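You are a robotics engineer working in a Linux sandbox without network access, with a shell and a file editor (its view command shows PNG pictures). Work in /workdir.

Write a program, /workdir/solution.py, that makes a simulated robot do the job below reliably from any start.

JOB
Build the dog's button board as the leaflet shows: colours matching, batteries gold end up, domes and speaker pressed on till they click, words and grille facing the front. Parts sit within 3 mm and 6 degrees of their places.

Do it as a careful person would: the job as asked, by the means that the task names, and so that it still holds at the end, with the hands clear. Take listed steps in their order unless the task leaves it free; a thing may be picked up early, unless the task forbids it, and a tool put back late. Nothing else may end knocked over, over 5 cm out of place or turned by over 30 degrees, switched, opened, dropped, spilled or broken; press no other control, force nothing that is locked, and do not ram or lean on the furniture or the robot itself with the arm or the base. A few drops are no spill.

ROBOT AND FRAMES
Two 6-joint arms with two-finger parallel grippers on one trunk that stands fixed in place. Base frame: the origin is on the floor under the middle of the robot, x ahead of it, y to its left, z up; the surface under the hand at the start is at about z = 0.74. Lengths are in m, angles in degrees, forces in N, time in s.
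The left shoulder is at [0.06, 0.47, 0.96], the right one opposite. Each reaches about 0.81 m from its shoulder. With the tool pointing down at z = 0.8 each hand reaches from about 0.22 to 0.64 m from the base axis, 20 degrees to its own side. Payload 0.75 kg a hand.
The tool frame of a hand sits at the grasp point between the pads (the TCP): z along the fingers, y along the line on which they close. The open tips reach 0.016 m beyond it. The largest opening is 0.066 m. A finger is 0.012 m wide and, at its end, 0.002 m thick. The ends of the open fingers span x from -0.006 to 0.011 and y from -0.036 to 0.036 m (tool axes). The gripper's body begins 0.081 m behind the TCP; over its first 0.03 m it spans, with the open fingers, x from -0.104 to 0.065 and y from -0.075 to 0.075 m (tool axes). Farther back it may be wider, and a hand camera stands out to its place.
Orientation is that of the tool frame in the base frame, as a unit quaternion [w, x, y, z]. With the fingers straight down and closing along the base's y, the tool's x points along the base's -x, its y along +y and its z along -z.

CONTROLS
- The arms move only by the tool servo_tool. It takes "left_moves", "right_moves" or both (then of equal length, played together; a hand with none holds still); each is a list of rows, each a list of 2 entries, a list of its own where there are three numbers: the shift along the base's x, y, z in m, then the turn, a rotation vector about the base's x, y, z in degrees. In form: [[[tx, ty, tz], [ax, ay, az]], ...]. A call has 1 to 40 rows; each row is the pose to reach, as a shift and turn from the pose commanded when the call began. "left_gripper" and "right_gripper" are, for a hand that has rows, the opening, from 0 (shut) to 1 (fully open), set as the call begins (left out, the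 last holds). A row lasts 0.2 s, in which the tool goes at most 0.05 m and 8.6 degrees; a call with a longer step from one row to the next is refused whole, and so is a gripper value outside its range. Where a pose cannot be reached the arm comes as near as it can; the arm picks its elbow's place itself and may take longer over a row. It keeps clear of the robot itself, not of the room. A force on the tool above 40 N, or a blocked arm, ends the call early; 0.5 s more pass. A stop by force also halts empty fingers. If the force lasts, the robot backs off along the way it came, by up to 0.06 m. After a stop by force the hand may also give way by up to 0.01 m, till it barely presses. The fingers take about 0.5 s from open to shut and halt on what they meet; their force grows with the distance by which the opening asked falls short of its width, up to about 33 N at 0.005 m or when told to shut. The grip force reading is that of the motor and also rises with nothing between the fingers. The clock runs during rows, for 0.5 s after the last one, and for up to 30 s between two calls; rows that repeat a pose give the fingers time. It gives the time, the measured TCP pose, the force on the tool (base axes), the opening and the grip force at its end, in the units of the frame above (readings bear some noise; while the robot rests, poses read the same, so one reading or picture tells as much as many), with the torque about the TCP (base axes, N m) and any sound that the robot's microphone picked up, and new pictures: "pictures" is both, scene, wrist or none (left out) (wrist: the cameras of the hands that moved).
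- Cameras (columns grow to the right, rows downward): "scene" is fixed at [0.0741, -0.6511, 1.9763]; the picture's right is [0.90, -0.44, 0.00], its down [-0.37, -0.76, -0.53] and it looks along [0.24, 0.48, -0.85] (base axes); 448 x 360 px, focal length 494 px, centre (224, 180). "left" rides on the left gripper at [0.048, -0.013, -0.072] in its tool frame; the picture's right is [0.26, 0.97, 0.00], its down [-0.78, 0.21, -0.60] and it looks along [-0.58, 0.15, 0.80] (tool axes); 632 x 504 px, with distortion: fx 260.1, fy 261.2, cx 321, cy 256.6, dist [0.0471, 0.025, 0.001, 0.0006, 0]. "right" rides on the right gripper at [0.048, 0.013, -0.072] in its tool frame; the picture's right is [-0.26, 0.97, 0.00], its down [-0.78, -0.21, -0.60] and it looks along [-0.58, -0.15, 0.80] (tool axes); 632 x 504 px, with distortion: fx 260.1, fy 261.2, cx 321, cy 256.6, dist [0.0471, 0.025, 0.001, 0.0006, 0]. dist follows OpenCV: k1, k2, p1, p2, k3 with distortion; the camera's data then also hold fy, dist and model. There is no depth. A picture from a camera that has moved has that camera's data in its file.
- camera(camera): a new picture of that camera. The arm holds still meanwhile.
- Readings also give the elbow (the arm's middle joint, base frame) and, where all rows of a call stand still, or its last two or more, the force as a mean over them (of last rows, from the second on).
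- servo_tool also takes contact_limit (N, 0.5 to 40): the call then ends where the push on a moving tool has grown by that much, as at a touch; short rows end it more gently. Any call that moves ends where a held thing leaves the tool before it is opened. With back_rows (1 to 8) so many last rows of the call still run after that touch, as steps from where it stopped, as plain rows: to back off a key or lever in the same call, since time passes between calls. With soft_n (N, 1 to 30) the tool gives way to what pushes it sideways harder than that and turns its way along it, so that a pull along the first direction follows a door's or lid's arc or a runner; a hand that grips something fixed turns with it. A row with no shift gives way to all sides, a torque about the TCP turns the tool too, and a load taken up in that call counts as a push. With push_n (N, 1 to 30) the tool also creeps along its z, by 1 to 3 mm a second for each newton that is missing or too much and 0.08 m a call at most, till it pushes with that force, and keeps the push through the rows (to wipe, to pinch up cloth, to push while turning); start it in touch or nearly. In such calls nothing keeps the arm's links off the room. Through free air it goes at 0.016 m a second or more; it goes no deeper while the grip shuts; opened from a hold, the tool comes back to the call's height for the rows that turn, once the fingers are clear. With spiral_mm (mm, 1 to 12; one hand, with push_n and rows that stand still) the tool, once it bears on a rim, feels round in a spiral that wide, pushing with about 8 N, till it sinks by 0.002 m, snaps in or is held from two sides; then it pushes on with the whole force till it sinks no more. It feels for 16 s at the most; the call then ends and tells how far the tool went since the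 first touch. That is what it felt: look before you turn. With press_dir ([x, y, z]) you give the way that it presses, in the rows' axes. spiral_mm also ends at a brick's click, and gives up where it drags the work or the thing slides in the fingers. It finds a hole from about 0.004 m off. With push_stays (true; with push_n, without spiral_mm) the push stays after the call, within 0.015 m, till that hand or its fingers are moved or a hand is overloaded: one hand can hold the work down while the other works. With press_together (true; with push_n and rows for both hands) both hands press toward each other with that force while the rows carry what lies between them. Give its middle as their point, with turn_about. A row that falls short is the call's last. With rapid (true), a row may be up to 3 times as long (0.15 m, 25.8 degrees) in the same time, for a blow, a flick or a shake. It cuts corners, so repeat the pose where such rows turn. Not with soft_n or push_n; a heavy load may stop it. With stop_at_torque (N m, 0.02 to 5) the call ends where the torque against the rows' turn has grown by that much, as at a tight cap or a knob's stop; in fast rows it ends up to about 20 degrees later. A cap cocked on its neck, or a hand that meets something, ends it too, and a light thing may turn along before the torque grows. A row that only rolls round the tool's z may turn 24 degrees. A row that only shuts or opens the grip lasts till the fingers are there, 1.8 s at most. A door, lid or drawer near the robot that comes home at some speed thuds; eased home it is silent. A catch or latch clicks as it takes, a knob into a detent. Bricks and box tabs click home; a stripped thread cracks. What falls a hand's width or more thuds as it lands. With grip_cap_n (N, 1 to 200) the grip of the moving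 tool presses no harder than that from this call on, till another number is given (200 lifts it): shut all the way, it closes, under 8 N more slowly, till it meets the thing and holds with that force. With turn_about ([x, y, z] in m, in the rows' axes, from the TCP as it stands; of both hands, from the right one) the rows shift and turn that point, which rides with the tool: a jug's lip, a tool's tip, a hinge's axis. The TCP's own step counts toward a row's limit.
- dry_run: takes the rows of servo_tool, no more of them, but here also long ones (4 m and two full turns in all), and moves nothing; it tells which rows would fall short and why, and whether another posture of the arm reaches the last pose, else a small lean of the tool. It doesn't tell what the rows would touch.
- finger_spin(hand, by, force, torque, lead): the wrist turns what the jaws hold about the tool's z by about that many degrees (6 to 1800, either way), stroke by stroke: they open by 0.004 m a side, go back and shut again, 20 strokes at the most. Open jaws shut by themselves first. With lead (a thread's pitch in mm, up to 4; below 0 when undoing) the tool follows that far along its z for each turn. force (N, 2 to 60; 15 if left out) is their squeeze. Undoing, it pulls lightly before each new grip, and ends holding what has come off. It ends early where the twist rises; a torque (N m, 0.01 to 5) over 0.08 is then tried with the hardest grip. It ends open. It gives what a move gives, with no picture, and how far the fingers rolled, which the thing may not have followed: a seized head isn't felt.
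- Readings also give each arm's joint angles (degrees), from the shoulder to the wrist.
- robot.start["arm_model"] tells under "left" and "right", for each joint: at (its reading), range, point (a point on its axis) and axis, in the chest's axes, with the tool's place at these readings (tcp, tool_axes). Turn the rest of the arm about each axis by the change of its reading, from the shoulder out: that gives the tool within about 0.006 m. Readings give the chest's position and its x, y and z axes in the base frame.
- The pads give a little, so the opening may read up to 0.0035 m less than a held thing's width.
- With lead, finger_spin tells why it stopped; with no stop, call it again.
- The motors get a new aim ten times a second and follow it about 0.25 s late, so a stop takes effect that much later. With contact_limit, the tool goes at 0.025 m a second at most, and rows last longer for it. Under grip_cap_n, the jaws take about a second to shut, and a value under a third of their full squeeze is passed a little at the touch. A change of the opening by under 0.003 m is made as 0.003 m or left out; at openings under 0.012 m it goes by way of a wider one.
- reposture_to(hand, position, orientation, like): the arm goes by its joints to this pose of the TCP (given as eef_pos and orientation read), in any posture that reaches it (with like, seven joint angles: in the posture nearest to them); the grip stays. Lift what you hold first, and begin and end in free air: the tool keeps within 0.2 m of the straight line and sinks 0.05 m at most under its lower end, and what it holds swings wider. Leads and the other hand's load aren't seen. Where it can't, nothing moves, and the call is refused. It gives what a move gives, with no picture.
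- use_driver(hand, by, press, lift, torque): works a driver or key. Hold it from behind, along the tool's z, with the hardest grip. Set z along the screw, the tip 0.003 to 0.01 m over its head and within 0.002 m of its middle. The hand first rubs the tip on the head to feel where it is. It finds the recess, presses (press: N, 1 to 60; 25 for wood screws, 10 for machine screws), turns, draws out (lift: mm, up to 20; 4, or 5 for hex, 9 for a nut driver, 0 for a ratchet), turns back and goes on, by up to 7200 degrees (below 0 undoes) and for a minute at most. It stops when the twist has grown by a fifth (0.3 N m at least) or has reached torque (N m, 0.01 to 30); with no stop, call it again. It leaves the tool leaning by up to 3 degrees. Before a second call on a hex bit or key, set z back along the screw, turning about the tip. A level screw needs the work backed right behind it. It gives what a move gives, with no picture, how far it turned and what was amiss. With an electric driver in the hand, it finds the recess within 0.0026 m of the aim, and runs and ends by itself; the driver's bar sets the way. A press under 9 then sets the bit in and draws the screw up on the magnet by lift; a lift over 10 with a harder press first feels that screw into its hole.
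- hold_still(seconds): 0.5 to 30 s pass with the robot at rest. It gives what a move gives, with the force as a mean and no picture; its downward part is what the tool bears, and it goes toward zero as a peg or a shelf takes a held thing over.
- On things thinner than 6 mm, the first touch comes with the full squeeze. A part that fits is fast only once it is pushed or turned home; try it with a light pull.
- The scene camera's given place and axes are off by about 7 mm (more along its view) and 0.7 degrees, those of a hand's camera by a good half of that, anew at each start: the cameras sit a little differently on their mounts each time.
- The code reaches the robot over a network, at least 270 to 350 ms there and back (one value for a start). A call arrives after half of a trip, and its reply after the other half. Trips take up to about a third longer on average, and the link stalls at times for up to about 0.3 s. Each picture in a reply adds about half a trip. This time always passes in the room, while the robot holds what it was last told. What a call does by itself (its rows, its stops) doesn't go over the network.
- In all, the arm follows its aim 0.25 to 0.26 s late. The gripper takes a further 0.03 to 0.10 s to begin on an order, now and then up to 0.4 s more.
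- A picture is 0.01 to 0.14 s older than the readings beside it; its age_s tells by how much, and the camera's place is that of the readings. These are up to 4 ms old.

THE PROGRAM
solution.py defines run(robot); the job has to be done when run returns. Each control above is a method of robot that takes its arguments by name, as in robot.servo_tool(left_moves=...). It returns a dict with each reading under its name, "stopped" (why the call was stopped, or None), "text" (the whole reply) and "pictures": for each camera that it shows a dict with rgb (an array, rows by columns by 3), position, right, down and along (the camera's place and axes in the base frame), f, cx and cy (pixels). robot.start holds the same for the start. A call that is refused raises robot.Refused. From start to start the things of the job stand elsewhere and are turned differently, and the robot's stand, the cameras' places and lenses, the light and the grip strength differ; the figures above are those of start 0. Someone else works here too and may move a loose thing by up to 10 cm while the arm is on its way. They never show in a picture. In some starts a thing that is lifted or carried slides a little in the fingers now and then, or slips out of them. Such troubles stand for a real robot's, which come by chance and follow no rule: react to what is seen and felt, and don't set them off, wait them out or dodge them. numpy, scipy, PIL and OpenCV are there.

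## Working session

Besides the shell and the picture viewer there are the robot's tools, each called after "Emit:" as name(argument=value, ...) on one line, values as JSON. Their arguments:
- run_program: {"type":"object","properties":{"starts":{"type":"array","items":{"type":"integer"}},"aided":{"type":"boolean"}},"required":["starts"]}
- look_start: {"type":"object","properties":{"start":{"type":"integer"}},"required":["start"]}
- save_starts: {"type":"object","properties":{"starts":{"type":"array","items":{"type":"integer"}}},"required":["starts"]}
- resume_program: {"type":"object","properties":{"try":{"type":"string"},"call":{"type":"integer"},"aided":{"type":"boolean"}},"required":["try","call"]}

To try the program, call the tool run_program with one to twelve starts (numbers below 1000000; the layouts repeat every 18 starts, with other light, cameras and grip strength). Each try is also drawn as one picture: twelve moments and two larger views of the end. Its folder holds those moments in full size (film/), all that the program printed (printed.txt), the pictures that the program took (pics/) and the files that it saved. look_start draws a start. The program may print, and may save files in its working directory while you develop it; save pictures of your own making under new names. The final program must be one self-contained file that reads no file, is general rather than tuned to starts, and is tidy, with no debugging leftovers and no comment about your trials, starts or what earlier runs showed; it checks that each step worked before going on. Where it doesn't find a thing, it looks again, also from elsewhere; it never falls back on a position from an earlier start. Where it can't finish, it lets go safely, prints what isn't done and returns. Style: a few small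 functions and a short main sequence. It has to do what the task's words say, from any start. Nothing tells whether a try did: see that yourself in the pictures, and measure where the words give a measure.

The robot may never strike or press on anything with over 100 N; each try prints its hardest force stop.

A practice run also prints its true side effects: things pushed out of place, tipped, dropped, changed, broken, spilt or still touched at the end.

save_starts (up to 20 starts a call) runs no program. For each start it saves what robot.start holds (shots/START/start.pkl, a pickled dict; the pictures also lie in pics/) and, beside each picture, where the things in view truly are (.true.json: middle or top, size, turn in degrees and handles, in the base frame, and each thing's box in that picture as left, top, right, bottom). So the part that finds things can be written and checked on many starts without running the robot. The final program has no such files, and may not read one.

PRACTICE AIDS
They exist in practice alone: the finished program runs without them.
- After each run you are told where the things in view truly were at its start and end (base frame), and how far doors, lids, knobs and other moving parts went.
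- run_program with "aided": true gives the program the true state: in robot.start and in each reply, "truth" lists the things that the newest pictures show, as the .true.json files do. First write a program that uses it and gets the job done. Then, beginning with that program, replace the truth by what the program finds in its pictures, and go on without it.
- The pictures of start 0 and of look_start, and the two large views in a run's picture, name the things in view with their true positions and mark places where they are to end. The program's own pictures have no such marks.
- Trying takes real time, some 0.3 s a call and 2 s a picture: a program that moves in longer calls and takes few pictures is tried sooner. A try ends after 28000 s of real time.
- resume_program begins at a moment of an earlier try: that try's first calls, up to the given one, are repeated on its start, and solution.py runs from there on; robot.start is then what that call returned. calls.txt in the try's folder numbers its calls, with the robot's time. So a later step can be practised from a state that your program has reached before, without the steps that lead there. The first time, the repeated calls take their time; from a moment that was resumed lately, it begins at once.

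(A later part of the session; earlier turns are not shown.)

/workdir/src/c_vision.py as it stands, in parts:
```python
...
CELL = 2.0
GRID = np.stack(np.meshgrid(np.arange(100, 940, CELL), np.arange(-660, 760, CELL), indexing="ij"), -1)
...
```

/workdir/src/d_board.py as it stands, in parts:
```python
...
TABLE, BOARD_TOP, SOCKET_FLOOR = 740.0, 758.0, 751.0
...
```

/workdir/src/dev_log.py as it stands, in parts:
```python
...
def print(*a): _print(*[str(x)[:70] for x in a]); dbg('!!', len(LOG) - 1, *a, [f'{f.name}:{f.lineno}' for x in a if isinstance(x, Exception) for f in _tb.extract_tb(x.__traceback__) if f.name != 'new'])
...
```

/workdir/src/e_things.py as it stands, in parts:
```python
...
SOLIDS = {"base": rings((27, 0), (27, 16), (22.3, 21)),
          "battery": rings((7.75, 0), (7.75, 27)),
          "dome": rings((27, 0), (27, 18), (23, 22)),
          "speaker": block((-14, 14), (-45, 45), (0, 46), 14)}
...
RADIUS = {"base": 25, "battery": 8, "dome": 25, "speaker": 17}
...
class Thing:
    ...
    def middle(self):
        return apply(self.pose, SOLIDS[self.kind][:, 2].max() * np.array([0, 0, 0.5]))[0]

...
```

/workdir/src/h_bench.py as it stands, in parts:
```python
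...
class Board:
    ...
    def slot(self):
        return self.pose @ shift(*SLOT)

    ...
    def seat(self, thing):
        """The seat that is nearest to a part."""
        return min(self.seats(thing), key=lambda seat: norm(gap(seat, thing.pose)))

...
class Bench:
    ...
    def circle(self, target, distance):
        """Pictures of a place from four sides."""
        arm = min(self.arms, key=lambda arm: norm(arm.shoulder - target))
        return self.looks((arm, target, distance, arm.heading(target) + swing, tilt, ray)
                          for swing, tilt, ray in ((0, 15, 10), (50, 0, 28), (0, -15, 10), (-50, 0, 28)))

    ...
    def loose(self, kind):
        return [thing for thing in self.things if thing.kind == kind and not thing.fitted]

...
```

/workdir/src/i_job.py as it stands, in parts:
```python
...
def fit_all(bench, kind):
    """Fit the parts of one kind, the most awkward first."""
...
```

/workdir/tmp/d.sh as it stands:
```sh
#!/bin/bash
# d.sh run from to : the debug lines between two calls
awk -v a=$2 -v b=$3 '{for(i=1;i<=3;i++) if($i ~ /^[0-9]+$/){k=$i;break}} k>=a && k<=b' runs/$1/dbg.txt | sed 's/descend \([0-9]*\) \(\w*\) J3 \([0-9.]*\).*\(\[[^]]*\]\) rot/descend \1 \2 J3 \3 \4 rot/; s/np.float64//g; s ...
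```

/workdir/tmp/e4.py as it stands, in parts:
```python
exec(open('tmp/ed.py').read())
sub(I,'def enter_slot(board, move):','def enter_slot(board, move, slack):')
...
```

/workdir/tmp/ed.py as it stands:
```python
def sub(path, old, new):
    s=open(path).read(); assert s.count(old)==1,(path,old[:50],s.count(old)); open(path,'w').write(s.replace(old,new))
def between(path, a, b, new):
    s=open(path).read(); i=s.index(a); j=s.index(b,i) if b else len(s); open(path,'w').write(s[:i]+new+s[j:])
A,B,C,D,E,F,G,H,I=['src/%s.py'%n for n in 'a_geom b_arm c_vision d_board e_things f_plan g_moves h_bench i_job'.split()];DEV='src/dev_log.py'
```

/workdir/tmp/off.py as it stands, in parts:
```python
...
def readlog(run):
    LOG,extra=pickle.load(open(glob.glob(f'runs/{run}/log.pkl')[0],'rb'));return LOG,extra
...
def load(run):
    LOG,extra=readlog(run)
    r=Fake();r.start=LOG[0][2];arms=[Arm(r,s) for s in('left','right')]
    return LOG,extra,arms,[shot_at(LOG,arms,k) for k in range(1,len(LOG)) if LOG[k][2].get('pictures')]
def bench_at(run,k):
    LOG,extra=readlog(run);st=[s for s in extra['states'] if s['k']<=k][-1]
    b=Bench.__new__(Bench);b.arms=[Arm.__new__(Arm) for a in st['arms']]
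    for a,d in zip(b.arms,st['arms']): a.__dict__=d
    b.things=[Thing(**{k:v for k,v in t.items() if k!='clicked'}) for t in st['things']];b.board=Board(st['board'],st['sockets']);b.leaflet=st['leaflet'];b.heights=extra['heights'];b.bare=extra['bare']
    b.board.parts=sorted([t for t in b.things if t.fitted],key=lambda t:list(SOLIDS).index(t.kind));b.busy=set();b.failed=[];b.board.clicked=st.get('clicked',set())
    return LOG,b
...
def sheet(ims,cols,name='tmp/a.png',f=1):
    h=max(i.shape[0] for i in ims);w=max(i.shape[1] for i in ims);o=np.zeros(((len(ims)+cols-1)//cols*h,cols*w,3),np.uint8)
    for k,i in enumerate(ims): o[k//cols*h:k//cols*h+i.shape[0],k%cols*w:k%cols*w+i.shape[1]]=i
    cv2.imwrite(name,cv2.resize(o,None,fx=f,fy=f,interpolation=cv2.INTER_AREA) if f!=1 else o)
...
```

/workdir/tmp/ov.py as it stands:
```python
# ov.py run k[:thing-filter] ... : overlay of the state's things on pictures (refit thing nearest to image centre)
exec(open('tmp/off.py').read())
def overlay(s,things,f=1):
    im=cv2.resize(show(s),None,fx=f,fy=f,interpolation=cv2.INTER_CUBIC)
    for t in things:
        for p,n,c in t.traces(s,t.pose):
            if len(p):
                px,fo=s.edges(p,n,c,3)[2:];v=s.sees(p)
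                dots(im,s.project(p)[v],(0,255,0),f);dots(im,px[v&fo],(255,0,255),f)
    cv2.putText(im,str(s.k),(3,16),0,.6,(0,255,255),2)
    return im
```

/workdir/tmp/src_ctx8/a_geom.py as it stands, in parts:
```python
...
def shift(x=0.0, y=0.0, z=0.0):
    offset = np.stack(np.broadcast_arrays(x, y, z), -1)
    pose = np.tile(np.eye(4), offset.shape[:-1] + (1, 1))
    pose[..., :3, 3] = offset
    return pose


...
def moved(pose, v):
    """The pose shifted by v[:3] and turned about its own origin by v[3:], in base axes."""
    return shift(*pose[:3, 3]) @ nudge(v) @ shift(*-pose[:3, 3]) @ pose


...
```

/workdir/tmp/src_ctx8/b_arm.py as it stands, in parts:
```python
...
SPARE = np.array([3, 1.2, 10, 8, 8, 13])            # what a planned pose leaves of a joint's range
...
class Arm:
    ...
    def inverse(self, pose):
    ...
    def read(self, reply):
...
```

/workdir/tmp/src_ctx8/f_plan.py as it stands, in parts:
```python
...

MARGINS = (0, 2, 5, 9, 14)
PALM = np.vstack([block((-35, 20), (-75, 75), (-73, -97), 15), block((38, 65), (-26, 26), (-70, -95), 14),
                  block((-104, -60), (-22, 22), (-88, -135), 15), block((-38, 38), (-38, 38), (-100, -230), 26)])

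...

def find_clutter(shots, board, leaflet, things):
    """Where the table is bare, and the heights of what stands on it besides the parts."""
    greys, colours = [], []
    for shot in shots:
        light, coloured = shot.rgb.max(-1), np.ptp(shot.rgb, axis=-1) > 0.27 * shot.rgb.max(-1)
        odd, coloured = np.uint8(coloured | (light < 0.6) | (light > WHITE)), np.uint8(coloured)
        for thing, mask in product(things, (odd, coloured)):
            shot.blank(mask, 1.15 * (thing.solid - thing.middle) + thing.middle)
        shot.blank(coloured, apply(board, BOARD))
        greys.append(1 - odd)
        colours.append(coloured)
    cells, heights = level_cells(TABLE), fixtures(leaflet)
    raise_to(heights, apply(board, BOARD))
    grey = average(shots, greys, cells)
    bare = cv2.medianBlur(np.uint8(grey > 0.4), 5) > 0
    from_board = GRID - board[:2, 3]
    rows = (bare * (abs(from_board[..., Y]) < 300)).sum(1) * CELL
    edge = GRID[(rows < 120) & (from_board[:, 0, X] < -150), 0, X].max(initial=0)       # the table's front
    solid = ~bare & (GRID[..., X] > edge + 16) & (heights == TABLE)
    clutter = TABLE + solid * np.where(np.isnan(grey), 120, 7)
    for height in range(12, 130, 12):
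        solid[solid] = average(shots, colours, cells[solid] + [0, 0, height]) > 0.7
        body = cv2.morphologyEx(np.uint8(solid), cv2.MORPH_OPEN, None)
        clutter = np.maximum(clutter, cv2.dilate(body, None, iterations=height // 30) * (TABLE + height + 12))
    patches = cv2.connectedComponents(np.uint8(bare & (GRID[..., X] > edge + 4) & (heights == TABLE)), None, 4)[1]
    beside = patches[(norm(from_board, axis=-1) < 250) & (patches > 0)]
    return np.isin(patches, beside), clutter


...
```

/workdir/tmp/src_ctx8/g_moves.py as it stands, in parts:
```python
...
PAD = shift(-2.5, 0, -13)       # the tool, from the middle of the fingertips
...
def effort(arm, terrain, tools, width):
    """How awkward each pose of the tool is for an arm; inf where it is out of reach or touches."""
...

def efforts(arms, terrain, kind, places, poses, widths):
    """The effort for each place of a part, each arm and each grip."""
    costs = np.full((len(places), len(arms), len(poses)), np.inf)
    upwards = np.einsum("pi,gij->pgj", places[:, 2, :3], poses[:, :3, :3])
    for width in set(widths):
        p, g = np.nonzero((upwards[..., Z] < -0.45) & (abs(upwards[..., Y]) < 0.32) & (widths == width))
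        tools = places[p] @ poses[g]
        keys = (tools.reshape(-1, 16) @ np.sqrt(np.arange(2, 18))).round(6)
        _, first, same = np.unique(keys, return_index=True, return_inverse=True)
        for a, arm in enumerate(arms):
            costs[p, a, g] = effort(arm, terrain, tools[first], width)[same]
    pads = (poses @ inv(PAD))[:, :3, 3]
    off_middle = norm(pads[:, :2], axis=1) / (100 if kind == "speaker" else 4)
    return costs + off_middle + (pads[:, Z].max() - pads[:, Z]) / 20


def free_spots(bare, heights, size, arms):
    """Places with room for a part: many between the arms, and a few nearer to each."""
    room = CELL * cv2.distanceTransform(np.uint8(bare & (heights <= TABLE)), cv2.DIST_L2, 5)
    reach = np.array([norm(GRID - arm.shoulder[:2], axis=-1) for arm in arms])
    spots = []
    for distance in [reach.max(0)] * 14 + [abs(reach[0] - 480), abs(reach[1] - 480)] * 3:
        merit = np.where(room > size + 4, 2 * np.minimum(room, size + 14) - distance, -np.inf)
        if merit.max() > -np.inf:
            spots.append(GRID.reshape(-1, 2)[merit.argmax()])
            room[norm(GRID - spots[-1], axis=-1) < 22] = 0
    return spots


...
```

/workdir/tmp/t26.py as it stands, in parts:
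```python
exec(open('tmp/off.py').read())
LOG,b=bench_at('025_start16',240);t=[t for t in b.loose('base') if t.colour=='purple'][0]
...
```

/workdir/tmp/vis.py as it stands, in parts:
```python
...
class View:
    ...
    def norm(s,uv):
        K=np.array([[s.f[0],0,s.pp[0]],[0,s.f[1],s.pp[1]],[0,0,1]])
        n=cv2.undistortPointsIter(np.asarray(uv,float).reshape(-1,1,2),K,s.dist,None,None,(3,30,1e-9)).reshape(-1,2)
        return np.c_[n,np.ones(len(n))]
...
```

```bash
cd /workdir; dmesg 2>/dev/null | tail -5; grep "^##\|update" runs/028_start25/dbg.txt | tail -9 | sed 's/np.float64//g; s/array//g'| cut -c1-260; ls runs/028_start25/pics | tail -3; stat -c '%n %y' runs/028*/dbg.txt runs/028*/solution.py | cut -c1-60; echo; grep "^##\|!!" runs/028_start20/dbg.txt | awk '$2>640' | cut -c1-130 | head -24
```

```text
## 74 blue base out left (701,422) az-30 t25 J3 52 -> (534,61) az-40 t25 J3 65 FINAL 2.5 lean 0.0 cpu 87
## 109 red base out left (569,327) az-10 t-5 J3 63 -> (541,213) az-30 t-5 J3 56 FINAL 2.0 lean 0.0 cpu 88
## 142 yellow base out left (548,428) az0 t5 J3 89 -> (538,136) az-40 t5 J3 54 FINAL 2.0 lean 0.0 cpu 88
## 175 purple base out left (457,322) az-20 t5 J3 107 -> (460,59) az-40 t5 J3 58 FINAL 2.0 lean 0.0 cpu 89
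## 207 orange base out left (389,478) az0 t-5 J3 122 -> (462,135) az-40 t-5 J3 66 FINAL 2.0 lean 0.0 cpu 90
## 241 green base out left (358,378) az-20 t5 J3 133 -> (461,215) az-30 t5 J3 94 FINAL 2.0 lean 0.0 cpu 90
## 279 gold battery out left (398,151) az-4 t0 J3 92 -> (393,3) az30 t0 J3 50 stage 8.9 lean 90.0 cpu 97
## 311 gold battery out right (392,1) az30 t5 J3 57 -> (392,2) az30 t5 J3 56 stage 8.9 lean 90.0 cpu 101
## 343 gold battery out right (392,2) az29 t5 J3 56 -> (392,2) az30 t5 J3 56 stage 8.9 lean 90.0 cpu 106
403_right.png
418_right.json
418_right.png
runs/028_start18/dbg.txt 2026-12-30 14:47:09.306722301 +0000
runs/028_start19/dbg.txt 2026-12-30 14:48:42.134725694 +0000
runs/028_start20/dbg.txt 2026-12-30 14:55:30.074740604 +0000
runs/028_start21/dbg.txt 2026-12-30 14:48:21.670724946 +0000
runs/028_start22/dbg.txt 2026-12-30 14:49:22.090727154 +0000
runs/028_start23/dbg.txt 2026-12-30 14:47:15.698722535 +0000
runs/028_start25/dbg.txt 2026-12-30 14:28:36.170681617 +0000
runs/028_start28/dbg.txt 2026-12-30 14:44:02.738715482 +0000
runs/028_start30/dbg.txt 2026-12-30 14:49:26.502727316 +0000
runs/028_start31/dbg.txt 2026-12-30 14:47:59.734724144 +0000
runs/028_start33/dbg.txt 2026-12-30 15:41:00.974840416 +0000
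runs/028_start34/dbg.txt 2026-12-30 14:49:09.538726696 +0000
runs/028_start18/solution.py 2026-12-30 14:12:21.078484472 +
runs/028_start19/solution.py 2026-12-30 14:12:19.543992694 +
runs/028_start20/solution.py 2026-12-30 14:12:23.535176916 +
runs/028_start21/solution.py 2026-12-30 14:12:01.753080994 +
runs/028_start22/solution.py 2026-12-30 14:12:05.177068680 +
runs/028_start23/solution.py 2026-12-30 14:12:04.975779742 +
runs/028_start25/solution.py 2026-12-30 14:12:23.431915682 +
runs/028_start28/solution.py 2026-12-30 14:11:45.265304137 +
runs/028_start30/solution.py 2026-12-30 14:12:05.277780884 +
runs/028_start31/solution.py 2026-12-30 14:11:48.509013884 +
runs/028_start33/solution.py 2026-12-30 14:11:48.393261971 +
runs/028_start34/solution.py 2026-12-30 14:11:48.288081467 +

## drawn 557 [492.3  85.7 739.9] [0. 0. 0. 0. 0. 0.]
## 662 yellow dome out right (335,-239) az-120 t-40 J3 143 -> (504,75) az-120 t-40 J3 46 FINAL 3.8 lean 0.0 cpu 125
## 696 orange dome out right (500,-92) az50 t30 J3 85 -> (429,79) az60 t30 J3 55 FINAL 2.6 lean 0.0 cpu 126
## 733 red dome out right (433,-179) az40 t0 J3 88 -> (468,-144) az90 t0 J3 72 stage 19.1 lean 0.0 cpu 128
## 763 red dome out left (456,-129) az-50 t45 J3 45 -> (518,179) az-120 t45 J3 59 FINAL 14.0 lean 0.0 cpu 129
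!! 776 the fingers missed the red dome ['fit_all:1595', 'advance:1546', 'transfer:1474', 'pick:1345']
## 788 red dome out right (489,-171) az-10 t0 J3 72 -> (470,-146) az-10 t0 J3 72 stage 19.2 lean 0.0 cpu 133
## 820 red dome out left (456,-129) az-51 t45 J3 45 -> (512,181) az-100 t45 J3 81 FINAL 17.0 lean 0.0 cpu 135
!! 834 the fingers missed the red dome ['fit_all:1595', 'advance:1546', 'transfer:1474', 'pick:1345']
## 846 red dome out right (496,-179) az-6 t0 J3 71 -> (470,-144) az-10 t0 J3 71 stage 18.5 lean 0.0 cpu 138
## 877 red dome out right (472,-144) az-11 t0 J3 71 -> (470,-144) az-10 t0 J3 71 stage 18.6 lean 0.0 cpu 140
## 909 red dome out right (472,-144) az-10 t0 J3 71 -> (470,-144) az-10 t0 J3 71 stage 18.6 lean 0.0 cpu 141
## 939 red dome out right (471,-144) az-10 t0 J3 71 -> (470,-144) az-10 t0 J3 71 stage 18.6 lean 0.0 cpu 143
## 969 red dome out right (471,-144) az-11 t0 J3 71 -> (470,-144) az-10 t0 J3 71 stage 18.6 lean 0.0 cpu 144
## 1000 red dome out right (471,-144) az-11 t0 J3 71 -> (470,-144) az-10 t0 J3 71 stage 18.6 lean 0.0 cpu 145
## 1031 red dome out right (472,-143) az-10 t0 J3 71 -> (470,-144) az-10 t0 J3 71 stage 18.6 lean 0.0 cpu 147
## 1062 red dome out right (472,-144) az-10 t0 J3 71 -> (470,-144) az-10 t0 J3 71 stage 18.6 lean 0.0 cpu 148
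## 1092 red dome out right (472,-144) az-10 t0 J3 71 -> (470,-144) az-10 t0 J3 71 stage 18.6 lean 0.0 cpu 150
## 1123 red dome out right (471,-144) az-10 t0 J3 71 -> (470,-144) az-10 t0 J3 71 stage 18.6 lean 0.0 cpu 151
## 1154 red dome out right (472,-144) az-10 t0 J3 71 -> (470,-144) az-10 t0 J3 71 stage 18.6 lean 0.0 cpu 153
## 1185 red dome out right (472,-144) az-10 t0 J3 71 -> (470,-144) az-10 t0 J3 71 stage 18.6 lean 0.0 cpu 154
## 1216 red dome out right (471,-144) az-10 t0 J3 71 -> (470,-144) az-10 t0 J3 71 stage 18.6 lean 0.0 cpu 156
## 1247 red dome out right (472,-144) az-11 t0 J3 71 -> (470,-144) az-10 t0 J3 71 stage 18.6 lean 0.0 cpu 157
## 1278 red dome out right (470,-144) az-10 t0 J3 71 -> (470,-144) az-10 t0 J3 71 stage 18.6 lean 0.0 cpu 158
```

```bash
cd /workdir; grep "^##\|!!" runs/028_start33/dbg.txt | grep green | head -7 | cut -c1-130; k=$(grep -m1 "not where it was put" runs/028_start33/dbg.txt | awk '{print $2}'); tmp/d.sh 028_start33 $((k-36)) $((k+20)); echo; echo ==34; k=$(grep -m1 "^## .*speaker" runs/028_start34/dbg.txt | awk '{print $2}'); tmp/d.sh 028_start34 $k $((k+110)) | grep -v "word\| dome "
```

```text
## 207 green base out left (503,293) az-20 t-5 J3 82 -> (413,182) az-43 t-5 J3 88 FINAL 2.0 lean 0.0 cpu 84
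## 518 green dome out right (480,-207) az132 t-10 J3 83 -> (289,-33) az80 t-10 J3 70 stage 6.8 lean 0.0 cpu 107
!! 571 the green dome is not where it was put ['fit_all:1595', 'advance:1546', 'transfer:1493', 'verify:1455']
## 869 green dome out left (289,-41) az-85 t0 J3 55 -> (412,181) az-43 t0 J3 93 FINAL 1.7 lean 0.0 cpu 142
!! 872 the green dome is not where it was ['fit_all:1595', 'advance:1546', 'transfer:1474', 'pick:1336']
## 934 green dome out left (290,-35) az-70 t15 J3 78 -> (410,184) az-73 t15 J3 106 FINAL 2.3 lean 0.0 cpu 162
!! 937 the green dome is not where it was ['fit_all:1595', 'advance:1546', 'transfer:1474', 'pick:1336']
 descend 542 False J3 70.0 [ 1.3 -0.2 4.6] rot [ 0.4 -0.6 -0.1] Fz 21.3 open 52.3
 RIM 542 green dome (0,) [ 2.2 -0.2 4.6] [ 0.4 -0.6 -0.1]
 fit 545 green dome [74.] [-1. -1.1 0.1 0.2 0.7 0. ]
 word True -2.0
 descend 554 False J3 69.0 [0.5 0.2 4.7] rot [ 0.2 -0.5 -0.5] Fz 22.6 open 52.3
 RIM 554 green dome (1,) [1.5 0.2 4.7] [ 0.2 -0.5 -0.5]
 fit 557 green dome [78.] [-0.4 0.8 0.1 0.4 0.6 0. ]
 word True 0.0
 descend 566 False J3 69.0 [ 0.4 -0.3 4.3] rot [ 0.1 -0.3 -0.4] Fz 23.4 open 52.3
 PUT 566 green dome (2,) [ 1.3 -0.3 4.3] [ 0.1 -0.3 -0.4]
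 fit 571 green dome [38.] [0.3 1.3 0. 0. 0. 0. ]
!! 571 the green dome is not where it was put ['fit_all:1595', 'advance:1546', 'transfer:1493', 'verify:1455']
 update 582 4 [6, 6, 5, 1] [] cpu 111

==34
 fit 846 white speaker [70.] [0.5 1.4 0. 0. 0. 0.3]
 grille 846 True [ 1. -0.2 0. ] [0. 0. 1.]
## 846 white speaker out left (359,-140) az-101 t50 J3 51 -> (585,94) az-91 t47 J3 56 FINAL 5.3 lean 9.0 cpu 119
 fit 849 white speaker [93.] [-1.7 -1.8 0. 0. 0. -0.2]
 descend 858 True J3 51.0 [-0.2 -0. 0.2] rot [-0.1 -0.4 -0.2] Fz 1.9 open 41.7
 fit 861 white speaker [66.] [-0.4 -2.3 0.3 0.8 1.2 -0.1]
 fit 863 white speaker [85.] [ 0.4 1.1 0.3 -0.1 -0.2 0.7]
 fit 863 board [75.] [ 0.1 -1.8 0. 0. 0. -0.3]
 descend 870 True J3 57.0 [-0.3 -0.2 -1.5] rot [-0.5 -0.2 0.2] Fz 1.7 open 27.3
 slide 871 [-0.1 -4.5] [ 0.4 -2.8 -0.6 0.3 -0.9 -0.3] [0.8 2.8 4.6]
 slide 872 [-4.5 0.1] [-2.9 -0.2 0.1 -0.5 1.7 0.2] [-2.5 1. 1.4]
 push 873 [6] went [-1.1 1. -2. ] [0.1 0.1 0.1] Fz [8.5, 5.1] F [ 0.2 -1.7 8.5] 
 PUT 874 white speaker (0,) [-1.7 -3. 3. ] [-0.6 0.7 0.3]
 fit 881 board [86. 95.] [0.2 2.2 0.5 0. 0. 0.3]
 fit 881 white speaker [25. 79.] [ 2.5 -1.4 3.5 -1. -3. 4.1]
 measure 881 white speaker True [ 2.5 -1.4 3.5 -1. -3. 4.1] high 
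 => fitted False high
## 881 white speaker high left (587,90) az-87 t31 J3 42 -> (585,91) az-91 t33 J3 49 FINAL 4.6 lean 9.0 cpu 119
 descend 891 False J3 52.0 [2.1 1.2 4. ] rot [-0.6 -1. 0.1] Fz 7.4 open 0.0
 push 897 [8, 14, 20, 25, 30, 34] went [-2.3 -1.2 0.1] [-0.2 0.1 0.1] Fz [12.9, 16.8, 23.1, 26.9, 1.6, 7.6, 5.9] F [ 9.6 -0.1 7.6] 
 fit 903 board [97.] [-0.2 0. 0.6 0. 0. 0. ]
 fit 903 white speaker [49. 87.] [ 0.2 -0.8 5.4 -0. -2.7 3.5]
 measure 903 white speaker True [ 0.2 -0.8 5.4 -0. -2.7 3.5] high 
 => fitted False high
## 903 white speaker high left (585,92) az-87 t40 J3 51 -> (585,93) az-91 t37 J3 53 FINAL 4.4 lean 9.0 cpu 120
 descend 913 False J3 53.0 [1.5 0.1 2.7] rot [-0.7 -0.6 0. ] Fz 6.3 open 0.0
 push 919 [8, 14, 20, 25, 30, 34] went [-2.9 -0.9 0.3] [-0.4 0.4 0.3] Fz [12.0, 18.1, 24.2, 28.6, 1.1, 8.3, 6.1] F [10.8 -0.1 8.3] 
 fit 925 board [95.] [-0.1 0. 0.6 0. 0. 0. ]
 fit 925 white speaker [47. 84.] [ 2.5 -0.3 5.9 0.6 -5.9 2.8]
 measure 925 white speaker True [ 2.5 -0.3 5.9 0.6 -5.9 2.8] out 
 fit 933 board [77. 79. 67. 66.] [ 0.1 -0.4 0.8 0. 0. 0.1]
 fit 933 white speaker [64. 66. 26.] [ 0.2 -1. 4.2 -1.1 -2.2 1.7]
 measure 933 white speaker True [ 0.2 -1. 4.2 -1.1 -2.2 1.7] high 
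 => fitted False high
## 933 white speaker high left (586,92) az-89 t41 J3 48 -> (585,93) az-91 t37 J3 53 FINAL 4.7 lean 9.0 cpu 120
 descend 942 False J3 53.0 [2.1 1.5 3.8] rot [-0.5 -1.1 0.3] Fz 5.5 open 0.0
 push 949 [8, 14, 20, 25, 30, 34] went [-10.7 -0.8 -9.3] [1.5 1.3 0.1] Fz [13.0, 17.2, 24.4, 28.3, 33.4, 0.8, 1.0, 1.7] F [ 3.4 -0.4 1. ] 
 fit 955 board [97.] [-0.2 0.5 0.6 0. 0. -0.1]
 fit 955 white speaker [66. 74.] [ 0.3 0.3 -0.7 -0.7 -0.4 -2.5]
 measure 955 white speaker True [ 0.3 0.3 -0.7 -0.7 -0.4 -2.5] None 
 => fitted True None
 review 955 speaker
```

```bash
cd /workdir; python3 - <<'E'
import pickle,cv2,numpy as np
ims=[]
for run,ks in (('028_start34',[863,879,881,903,955,961]),('028_start33',[532,571,576])):
    LOG,_=pickle.load(open(f'runs/{run}/log.pkl','rb'))
    for k in ks:
        while not LOG[k][2].get('pictures'): k+=1
        p=list(LOG[k][2]['pictures'].values())[0];im=cv2.imdecode(p['rgb'],1)[60:460,100:560,::-1].copy();cv2.putText(im,str(k),(3,16),0,.6,(0,255,255),2);ims.append(im)
    if run[-1]=='4': print([(k,LOG[k][2]['stopped'][:60],LOG[k][2]['left_force']) for k in range(len(LOG)) if LOG[k][2].get('stopped')])
cv2.imwrite('tmp/a.png',np.vstack([np.hstack(ims[i:i+3]) for i in (0,3,6)]))
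E
tmp/d.sh 028_start34 956 962 | grep -v "word\| dome "; k=$(grep -m1 '!!' runs/028_start23/dbg.txt | awk '{print $2}'); tmp/d.sh 028_start23 $((k-22)) $((k+1))
```

```text
[(896, 'stopped in row 3 (left hand): the force on the tool passed i', [3.2, -1.5, 1.6]), (918, 'stopped in row 3 (left hand): the force on the tool passed i', [3.4, -2.6, 1.1]), (948, 'stopped in row 2 (left hand): the force on the tool passed i', [2.6, -2.2, 0.8])]
 fit 960 board [96. 92.] [-0. -0.2 0.5 0. 0. 0. ]
 fit 960 white speaker [84.] [-0. -0.4 -0.5 1.1 -0.7 -0.8]
 measure 960 white speaker True [-0. -0.4 -0.5 1.1 -0.7 -0.8] None 
 review 960 dome
 fit 570 green dome [84.] [-0.7 0.5 -0.1 -0. -0.2 0. ]
 word True 0.0
 fit 570 board [70.] [0.2 0.9 0.3 0. 0. 0.4]
 descend 578 True J3 119.0 [-0.1 -0.3 -4. ] rot [-0.3 -0.4 0. ] Fz 7.2 open 52.2
 heard 580 snap
 push 580 [9, 14, 19, 23, 27] went [-0.5 0.9 -1.1] [ 0.2 -0.2 -0. ] Fz [15.9, 18.7, 12.1] F [ 5.5 -1.6 18.7] 
 PUT 581 green dome (0,) [-0.6 0.6 -0.1] [-0.1 -0.6 -0. ]
 fit 588 board [87. 80.] [-0.4 -0. 0.1 0. 0. -0.3]
 fit 588 green dome [100. 100.] [ 0.2 0.1 0.2 0.4 -0.3 -0. ]
 word True 1.5
 measure 588 green dome True [ 0.2 0.1 0.2 0.4 -0.3 1.5] None 
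 => fitted True None
## 588 yellow dome out right (504,-165) az12 t40 J3 103 -> (437,136) az60 t40 J3 43 FINAL 4.5 lean 0.0 cpu 110
!! 592 stopped in row 9 (right hand): the force on the tool passed its limit at 52 N (the readings are from after the stop); the commanded pose is now the measured one ['
```

View /workdir/tmp/a.png

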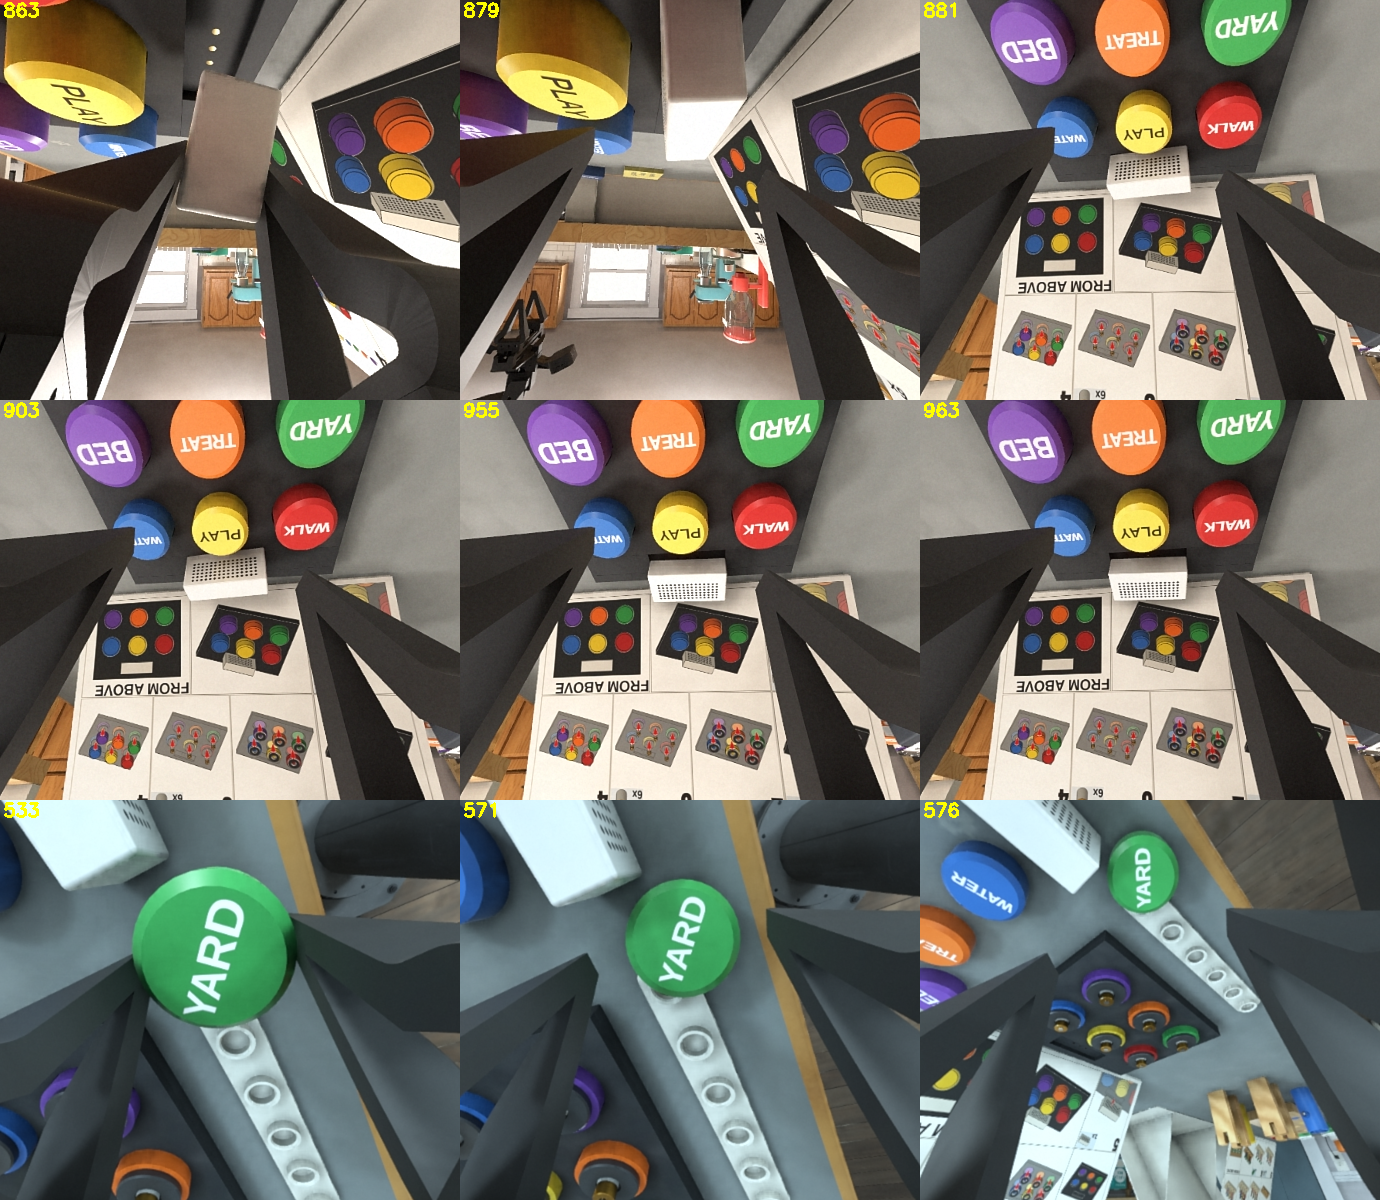

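```bash
cd /workdir; cat > tmp/t39.py <<'E'
exec(open('tmp/ov.py').read())
LOG,b=bench_at('028_start23',590)
for k in range(586,600):
    n,kw,o=LOG[k];s='left' if 'left_moves' in kw or kw.get('hand')=='left' else 'right'
    print(k,n,s,len(kw.get(s+'_moves',[])),np.array(o[s+'_eef_pos'])*1000,np.array(o[s+'_joint angles']).round(),o[s+'_force'],bool(o['stopped']))
kw=LOG[591][1];print(np.array([np.r_[np.array(r[0])*1000,r[1]] for r in kw['right_moves']]).round())
ims=[]
for run in ('028_start33','028_start20'):
    LOG,extra=readlog(run);LOG,b=bench_at(run,extra['states'][0]['k'])
    im=np.zeros(b.bare.shape+(3,),np.uint8);im[...,1]=b.bare*110;im[...,2]=np.clip((b.heights-TABLE)*3+60*(b.heights>TABLE),0,255)
    for t in b.things: cv2.circle(im,tuple(((t.middle[1::-1]-GRID[0,0,::-1])/2).astype(int).tolist()),RADIUS[t.kind]//2,(255,255,0),1)
    print([t.middle for t in b.loose('battery')])
    ims.append(cv2.resize(im[:260,130:560][::-1,::-1],None,fx=1.5,fy=1.5))
sheet(ims,2)
E
python3 tmp/t39.py
```

```text
586 servo_tool left 4 [360.5 223.9 835.5] [  26.   17.    0.  119.   39.   44. -102.] [-0.3, -0.3, -1.8] False
587 servo_tool left 13 [360.4 160.1 939.4] [47. 11.  0. 99. -3. 60. 27.] [-4.6, 5.5, -0.8] False
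588 servo_tool left 4 [360.5 160.1 940.5] [47. 11.  0. 99. -3. 60. 27.] [-1.0, 2.0, 0.6] False
589 servo_tool left 11 [ 324.5  466.3 1031.7] [ -1. -17.   0. 113.   3.  85.  -2.] [2.0, -0.8, -4.1] False
590 servo_tool right 15 [ 411.5 -341.9  917.1] [ 22.  -0.   0. 121.  -6.  43.  25.] [0.7, 1.6, 1.2] True
591 reposture_to right 0 [ 411.9 -342.2  917.1] [ 22.  -0.   0. 121.  -7.  43.  25.] [-1.1, -1.3, 2.2] False
592 reposture_to right 0 [ 411.9 -342.2  917. ] [ 22.  -0.   0. 121.  -7.  43.  25.] [-3.0, -1.9, 5.1] False
593 reposture_to right 0 [ 412.  -342.1  916.9] [ 22.  -0.   0. 121.  -7.  43.  25.] [-2.5, -1.4, 5.5] False
594 servo_tool right 3 [ 411.9 -342.2  917. ] [ 22.  -0.   0. 121.  -7.  43.  25.] [-0.1, -0.1, 1.8] False
595 servo_tool right 1 [ 411.4 -342.4  916.9] [ 22.  -0.   0. 121.  -7.  43.  25.] [0.8, -0.2, -1.9] False
596 servo_tool right 14 [313.9  87.7 904.4] [67. 56.  0. 30. -5. 85. 38.] [-5.9, -15.5, -1.5] False
597 servo_tool right 4 [313.2  88.4 900.2] [67. 56.  0. 31. -5. 84. 38.] [4.3, 10.4, 3.5] False
598 servo_tool right 12 [ 507.9 -167.5  804. ] [ 40.  34.   0. 102. -64.  19.  88.] [1.0, 1.3, 2.9] False
599 servo_tool right 4 [ 507.6 -168.   803.2] [ 40.  34.   0. 102. -64.  19.  88.] [1.7, 2.8, 0.1] FalseTraceback (most recent call last):
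  File "/workdir/tmp/t39.py", line 6, in <module>
    kw=LOG[591][1];print(np.array([np.r_[np.array(r[0])*1000,r[1]] for r in kw['right_moves']]).round())
                                                                            ~~^^^^^^^^^^^^^^^
KeyError: 'right_moves'
```

View /workdir/tmp/a.png

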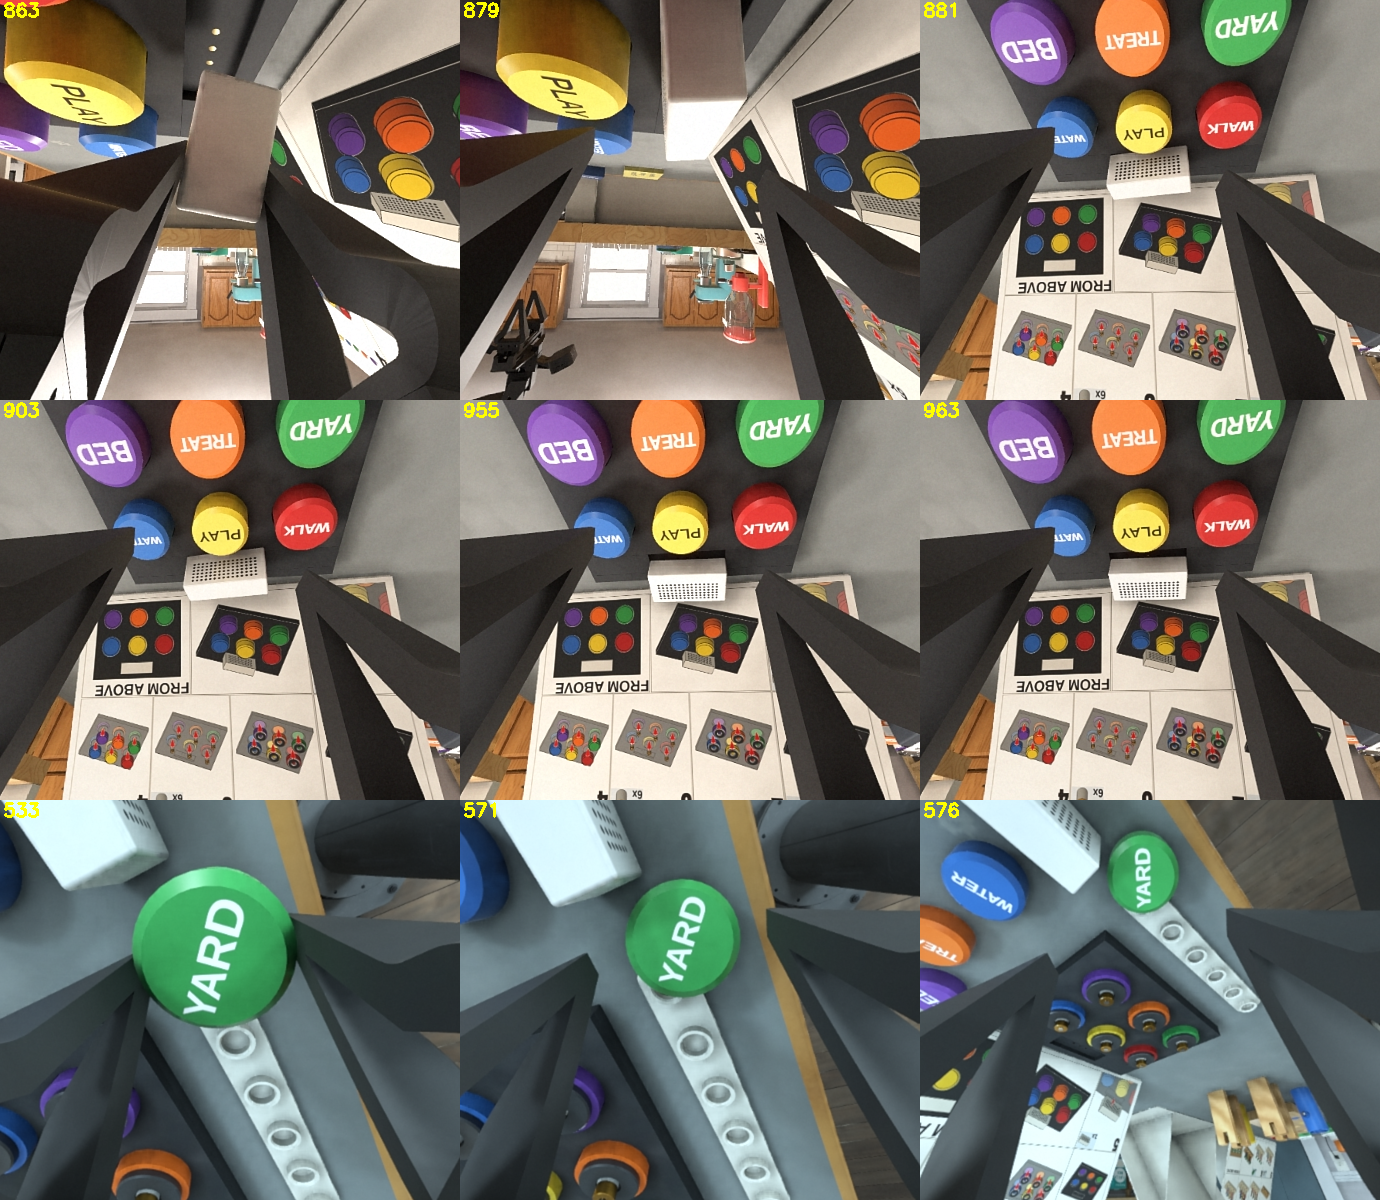

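```bash
cd /workdir; cat > tmp/t39.py <<'E'
exec(open('tmp/ov.py').read())
LOG,b=bench_at('028_start23',590)
a=b.arms[1];kw=LOG[590][1]
for r in kw['right_moves']:
    P=moved(a.command,np.r_[np.array(r[0])*1000,r[1]]);print(P[:3,3].round(),a.inverse(P).round())
print(LOG[590][2]['text'][:330])
ims=[]
for run in ('028_start33','028_start20'):
    LOG,extra=readlog(run);LOG,b=bench_at(run,extra['states'][0]['k'])
    im=np.zeros(b.bare.shape+(3,),np.uint8);im[...,1]=b.bare*110;im[...,2]=np.clip((b.heights-TABLE)*3+60*(b.heights>TABLE),0,255)
    for t in b.things: cv2.circle(im,tuple(((t.middle[1::-1]-GRID[0,0,::-1])/2).astype(int).tolist()),RADIUS[t.kind]//2,(255,255,0),1)
    print([t.middle for t in b.loose('battery')])
    ims.append(cv2.resize(im[:260,130:560][::-1,::-1],None,fx=1.5,fy=1.5))
sheet(ims,2)
E
python3 tmp/t39.py
```

```text
[ 327. -468. 1037.] [ -1. -18. 114.   2.  83.   0.]
[ 336. -456. 1019.] [  1. -17. 115.   2.  79.   2.]
[ 344. -443. 1002.] [  4. -15. 117.   2.  75.   4.]
[ 360. -419.  980.] [  9. -12. 119.   1.  67.   8.]
[ 376. -395.  959.] [ 13.  -9. 120.   0.  59.  12.]
[ 392. -370.  939.] [ 18.  -5. 121.  -2.  51.  17.]
[ 409. -345.  920.] [ 21.  -1. 121.  -5.  44.  21.]
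[ 427. -319.  904.] [ 25.   4. 120.  -8.  37.  27.]
[ 442. -294.  887.] [ 28.   8. 118. -14.  32.  34.]
[ 456. -269.  871.] [ 31.  13. 116. -20.  27.  42.]
[ 471. -243.  855.] [ 34.  18. 113. -29.  23.  52.]
[ 485. -217.  839.] [ 36.  23. 110. -40.  20.  63.]
[ 498. -191.  824.] [ 38.  28. 106. -53.  19.  76.]
[ 511. -164.  810.] [ 40.  34. 101. -64.  19.  88.]
[ 511. -164.  810.] [ 40.  34. 101. -64.  19.  88.]
clock: 1024.7
left_eef_pos: [0.3245, 0.4671, 1.0338]
left_orientation: [-0.006, 0.005, 1.0, -0.025]
left_force: [-3.0, 0.2, -2.0]
left_moment: [-0.02, -0.24, 0.0]
left_opening: 0.0659
left_gripper_force: 0.0
left_joint angles: [-1.5, -17.1, 0.0, 113.0, 2.9, 84.9, -2.5]
left_elbow: [0.0289, 0.469, 1.2639]
right_eef_pos: [0.4115, 
[array([309. , -17.9, 756.8]), array([260.3,   9.5, 753.1]), array([269.2,  94.5, 753.1]), array([311.9, 352.8, 752.6]), array([419.3, 415.5, 752.9]), array([468.2, 466.8, 753.1])]
[array([307.3, 315.6, 752.8]), array([548.4, 431.4, 752.9]), array([305.2, 145.7, 753. ]), array([296.4,  78.5, 753.3]), array([ 314.9, -238.5,  753.4]), array([ 372.6, -197.5,  753.2])]
```

View /workdir/tmp/a.png

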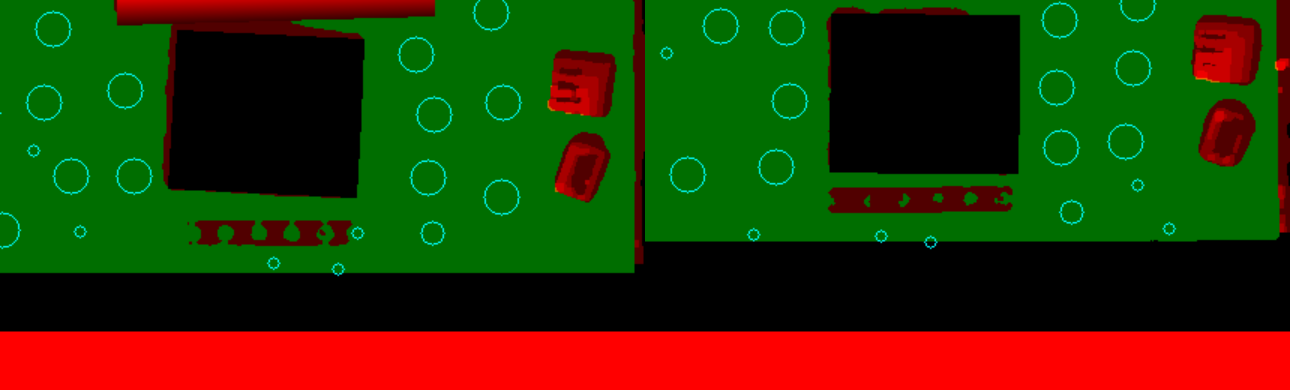

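```bash
cd /workdir; cat > tmp/e5.py <<'E'
exec(open('tmp/ed.py').read())
# tray
sub(F,'''def find_clutter(''','''def tray_cells(shown):
    """All the cells that the battery tray may cover, given those in which it shows."""
    cover = cv2.boxFilter(np.float32(shown), -1, TRAY.shape[::-1], borderType=cv2.BORDER_CONSTANT)
    return cv2.dilate(np.uint8(cover > 0.98 * cover.max()), TRAY) > 0


def find_clutter(''')
sub(F,'''MARGINS = (0, 2, 5, 9, 14)
''','''MARGINS = (0, 2, 5, 9, 14)
TRAY = np.ones((round(30 / CELL), round(242 / CELL)))
''')
sub(F,'''    solid = ~bare & (GRID[..., X] > edge + 16) & (heights == TABLE)
''','''    table = (GRID[..., X] > edge + 16) & (heights == TABLE)
    bare &= ~tray_cells(~bare & table & (from_board[..., X] < -100) & (abs(from_board[..., Y]) < 250))
    solid = ~bare & table
''')
# memory
between(G,'def efforts(','def free_spots(','''def efforts(arms, terrain, kind, places, poses, widths, spare=SPARE):
    """The effort for each place of a part, each arm and each grip."""
    costs = np.full((len(places), len(arms), len(poses)), np.inf, np.float32)
    for first, width in product(range(0, len(places), 72), set(widths)):
        upwards = np.einsum("pi,gij->pgj", places[first:first + 72, 2, :3], poses[:, :3, :3])
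        p, g = np.nonzero((upwards[..., Z] < -0.45) & (abs(upwards[..., Y]) < 0.32) & (widths == width))
        tools = places[first + p] @ poses[g]
        keys = (tools.reshape(-1, 16) @ np.sqrt(np.arange(2, 18))).round(6)
        _, distinct, same = np.unique(keys, return_index=True, return_inverse=True)
        for a, arm in enumerate(arms):
            costs[first + p, a, g] = effort(arm, terrain, tools[distinct], width)[same]
    pads = (poses @ inv(PAD))[:, :3, 3]
    costs += norm(pads[:, :2], axis=1) / (100 if kind == "speaker" else 4) + (pads[:, Z].max() - pads[:, Z]) / 20
    return costs


''')
sub(G,', spare=SPARE):','):')
E
python3 tmp/e5.py; cat > tmp/mc.py <<'E'
# planner-only Monte Carlo: mc.py seed run...
exec(open('tmp/off.py').read())
import resource
rng=np.random.default_rng(int(sys.argv[1]))
def face_speaker(b,t): t.known=True
class Done(Exception): pass
def sim(run):
    LOG,extra=readlog(run);LOG=None
    _,b=bench_at(run,extra['states'][0]['k']);_=None;out=[]
    b.board.clicked={str(t) for t in b.things}
    for t in b.things: t.known=t.kind=='dome'
    def advance(bench,t,m):
        out[-1]+=('' if m.final else f'{t.colour[0]}{m.arm.side[0].upper()}')+f'{m.cost:.0f} '
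        if len(out[-1])>110: raise Done
        if m.final: t.fitted,t.pose=True,bench.board.seat(replace(t,pose=m.target));bench.board.parts.append(t)
        else:
            t.pose=moved(m.target,np.r_[rng.normal(0,1.3,2),0,0,0,rng.normal(0,1.5)])
        return True
    globals()['advance']=advance;b.search=lambda *a:None
    for kind in SOLIDS:
        if kind=='dome':
            start=b.board.slot[:2,3];sh=min((a.shoulder[:2] for a in b.arms),key=lambda p:norm(p-start));d=np.clip(norm(sh-start)-665,0,28)
            if d>12:
                T=shift(*(sh-start)/norm(sh-start)*d*.8);b.board.pose=T@b.board.pose
                for p in b.board.parts: p.pose=T@p.pose
        out.append('')
        try: fit_all(b,kind)
        except (Trouble,Done) as e: out[-1]+='FAIL';break
    print(run[4:],' | '.join(o if any(c.isalpha() for c in o) else 'max '+max(o.split(),key=int) for o in out),flush=True)
for run in sys.argv[2:]: sim(run)
print('MB',resource.getrusage(0).ru_maxrss//1024,'cpu',round(time.process_time()))
E
R="018_start7 028_start18 028_start19 028_start20 028_start21 028_start22 028_start23 027_start6 027_start8 027_start9 028_start28 027_start11 028_start30 028_start31 027_start14 028_start33 028_start34 027_start17"; echo $R > tmp/R18; echo $R | xargs -n 9 -P 2 python3 tmp/mc.py 0
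```

```text
start9 max 4 | max 3 | yR9 2 gR7 2 rR7 2 5 4 3  | wR9 4 
start7 max 3 | gL9 4 2 2 2 2 2  | yR9 4 gR8 4 5 3 3 3  | max 7
start18 max 5 | max 3 | max 4 | wR12 4 
start28 max 3 | gR9 4 2 2 2 2 2  | gR7 2 rR7 2 3 2 2 2  | wR9 4 
start11 max 3 | max 2 | max 4 | max 3
start19 max 2 | max 2 | yR10 8 gR9 7 rR9 4 4 3 3  | max 3
start30 max 3 | max 4 | yR8 2 gR7 2 rR7 2 3 3 3  | wR8 3 
start20 max 4 | max 3 | gR9 5 yR9 4 2 rR19 11 2 2  | wR11 4 
start31 max 3 | max 3 | rR7 2 gR7 2 3 2 2 2  | wL11 4 
start21 max 2 | max 3 | gR7 2 rR7 2 3 2 2 2  | max 3
start14 max 3 | max 2 | rR11 6 gR9 4 3 3 2 2  | max 3
start33 max 2 | max 3 | gR7 2 rR7 2 4 3 3 2  | wR8 3 
start22 max 3 | max 3 | 6 yR10 3 rR9 4 gR9 4 4 3  | max 4
start23 max 2 | max 2 | gR8 3 4 3 2 2 2  | max 3
start34 max 3 | max 3 | rR21 rR16 2 gR9 4 4 2 2 2  | wR9 4 
start17 max 3 | max 2 | max 4 | max 4
MB 517 cpu 151
start6 max 3 | max 3 | yR9 3 gR8 4 rR8 4 3 3 3  | wR8 3 
start8 max 3 | max 3 | yR10 4 rR8 3 gR8 4 3 3 2  | max 6
MB 273 cpu 182
```

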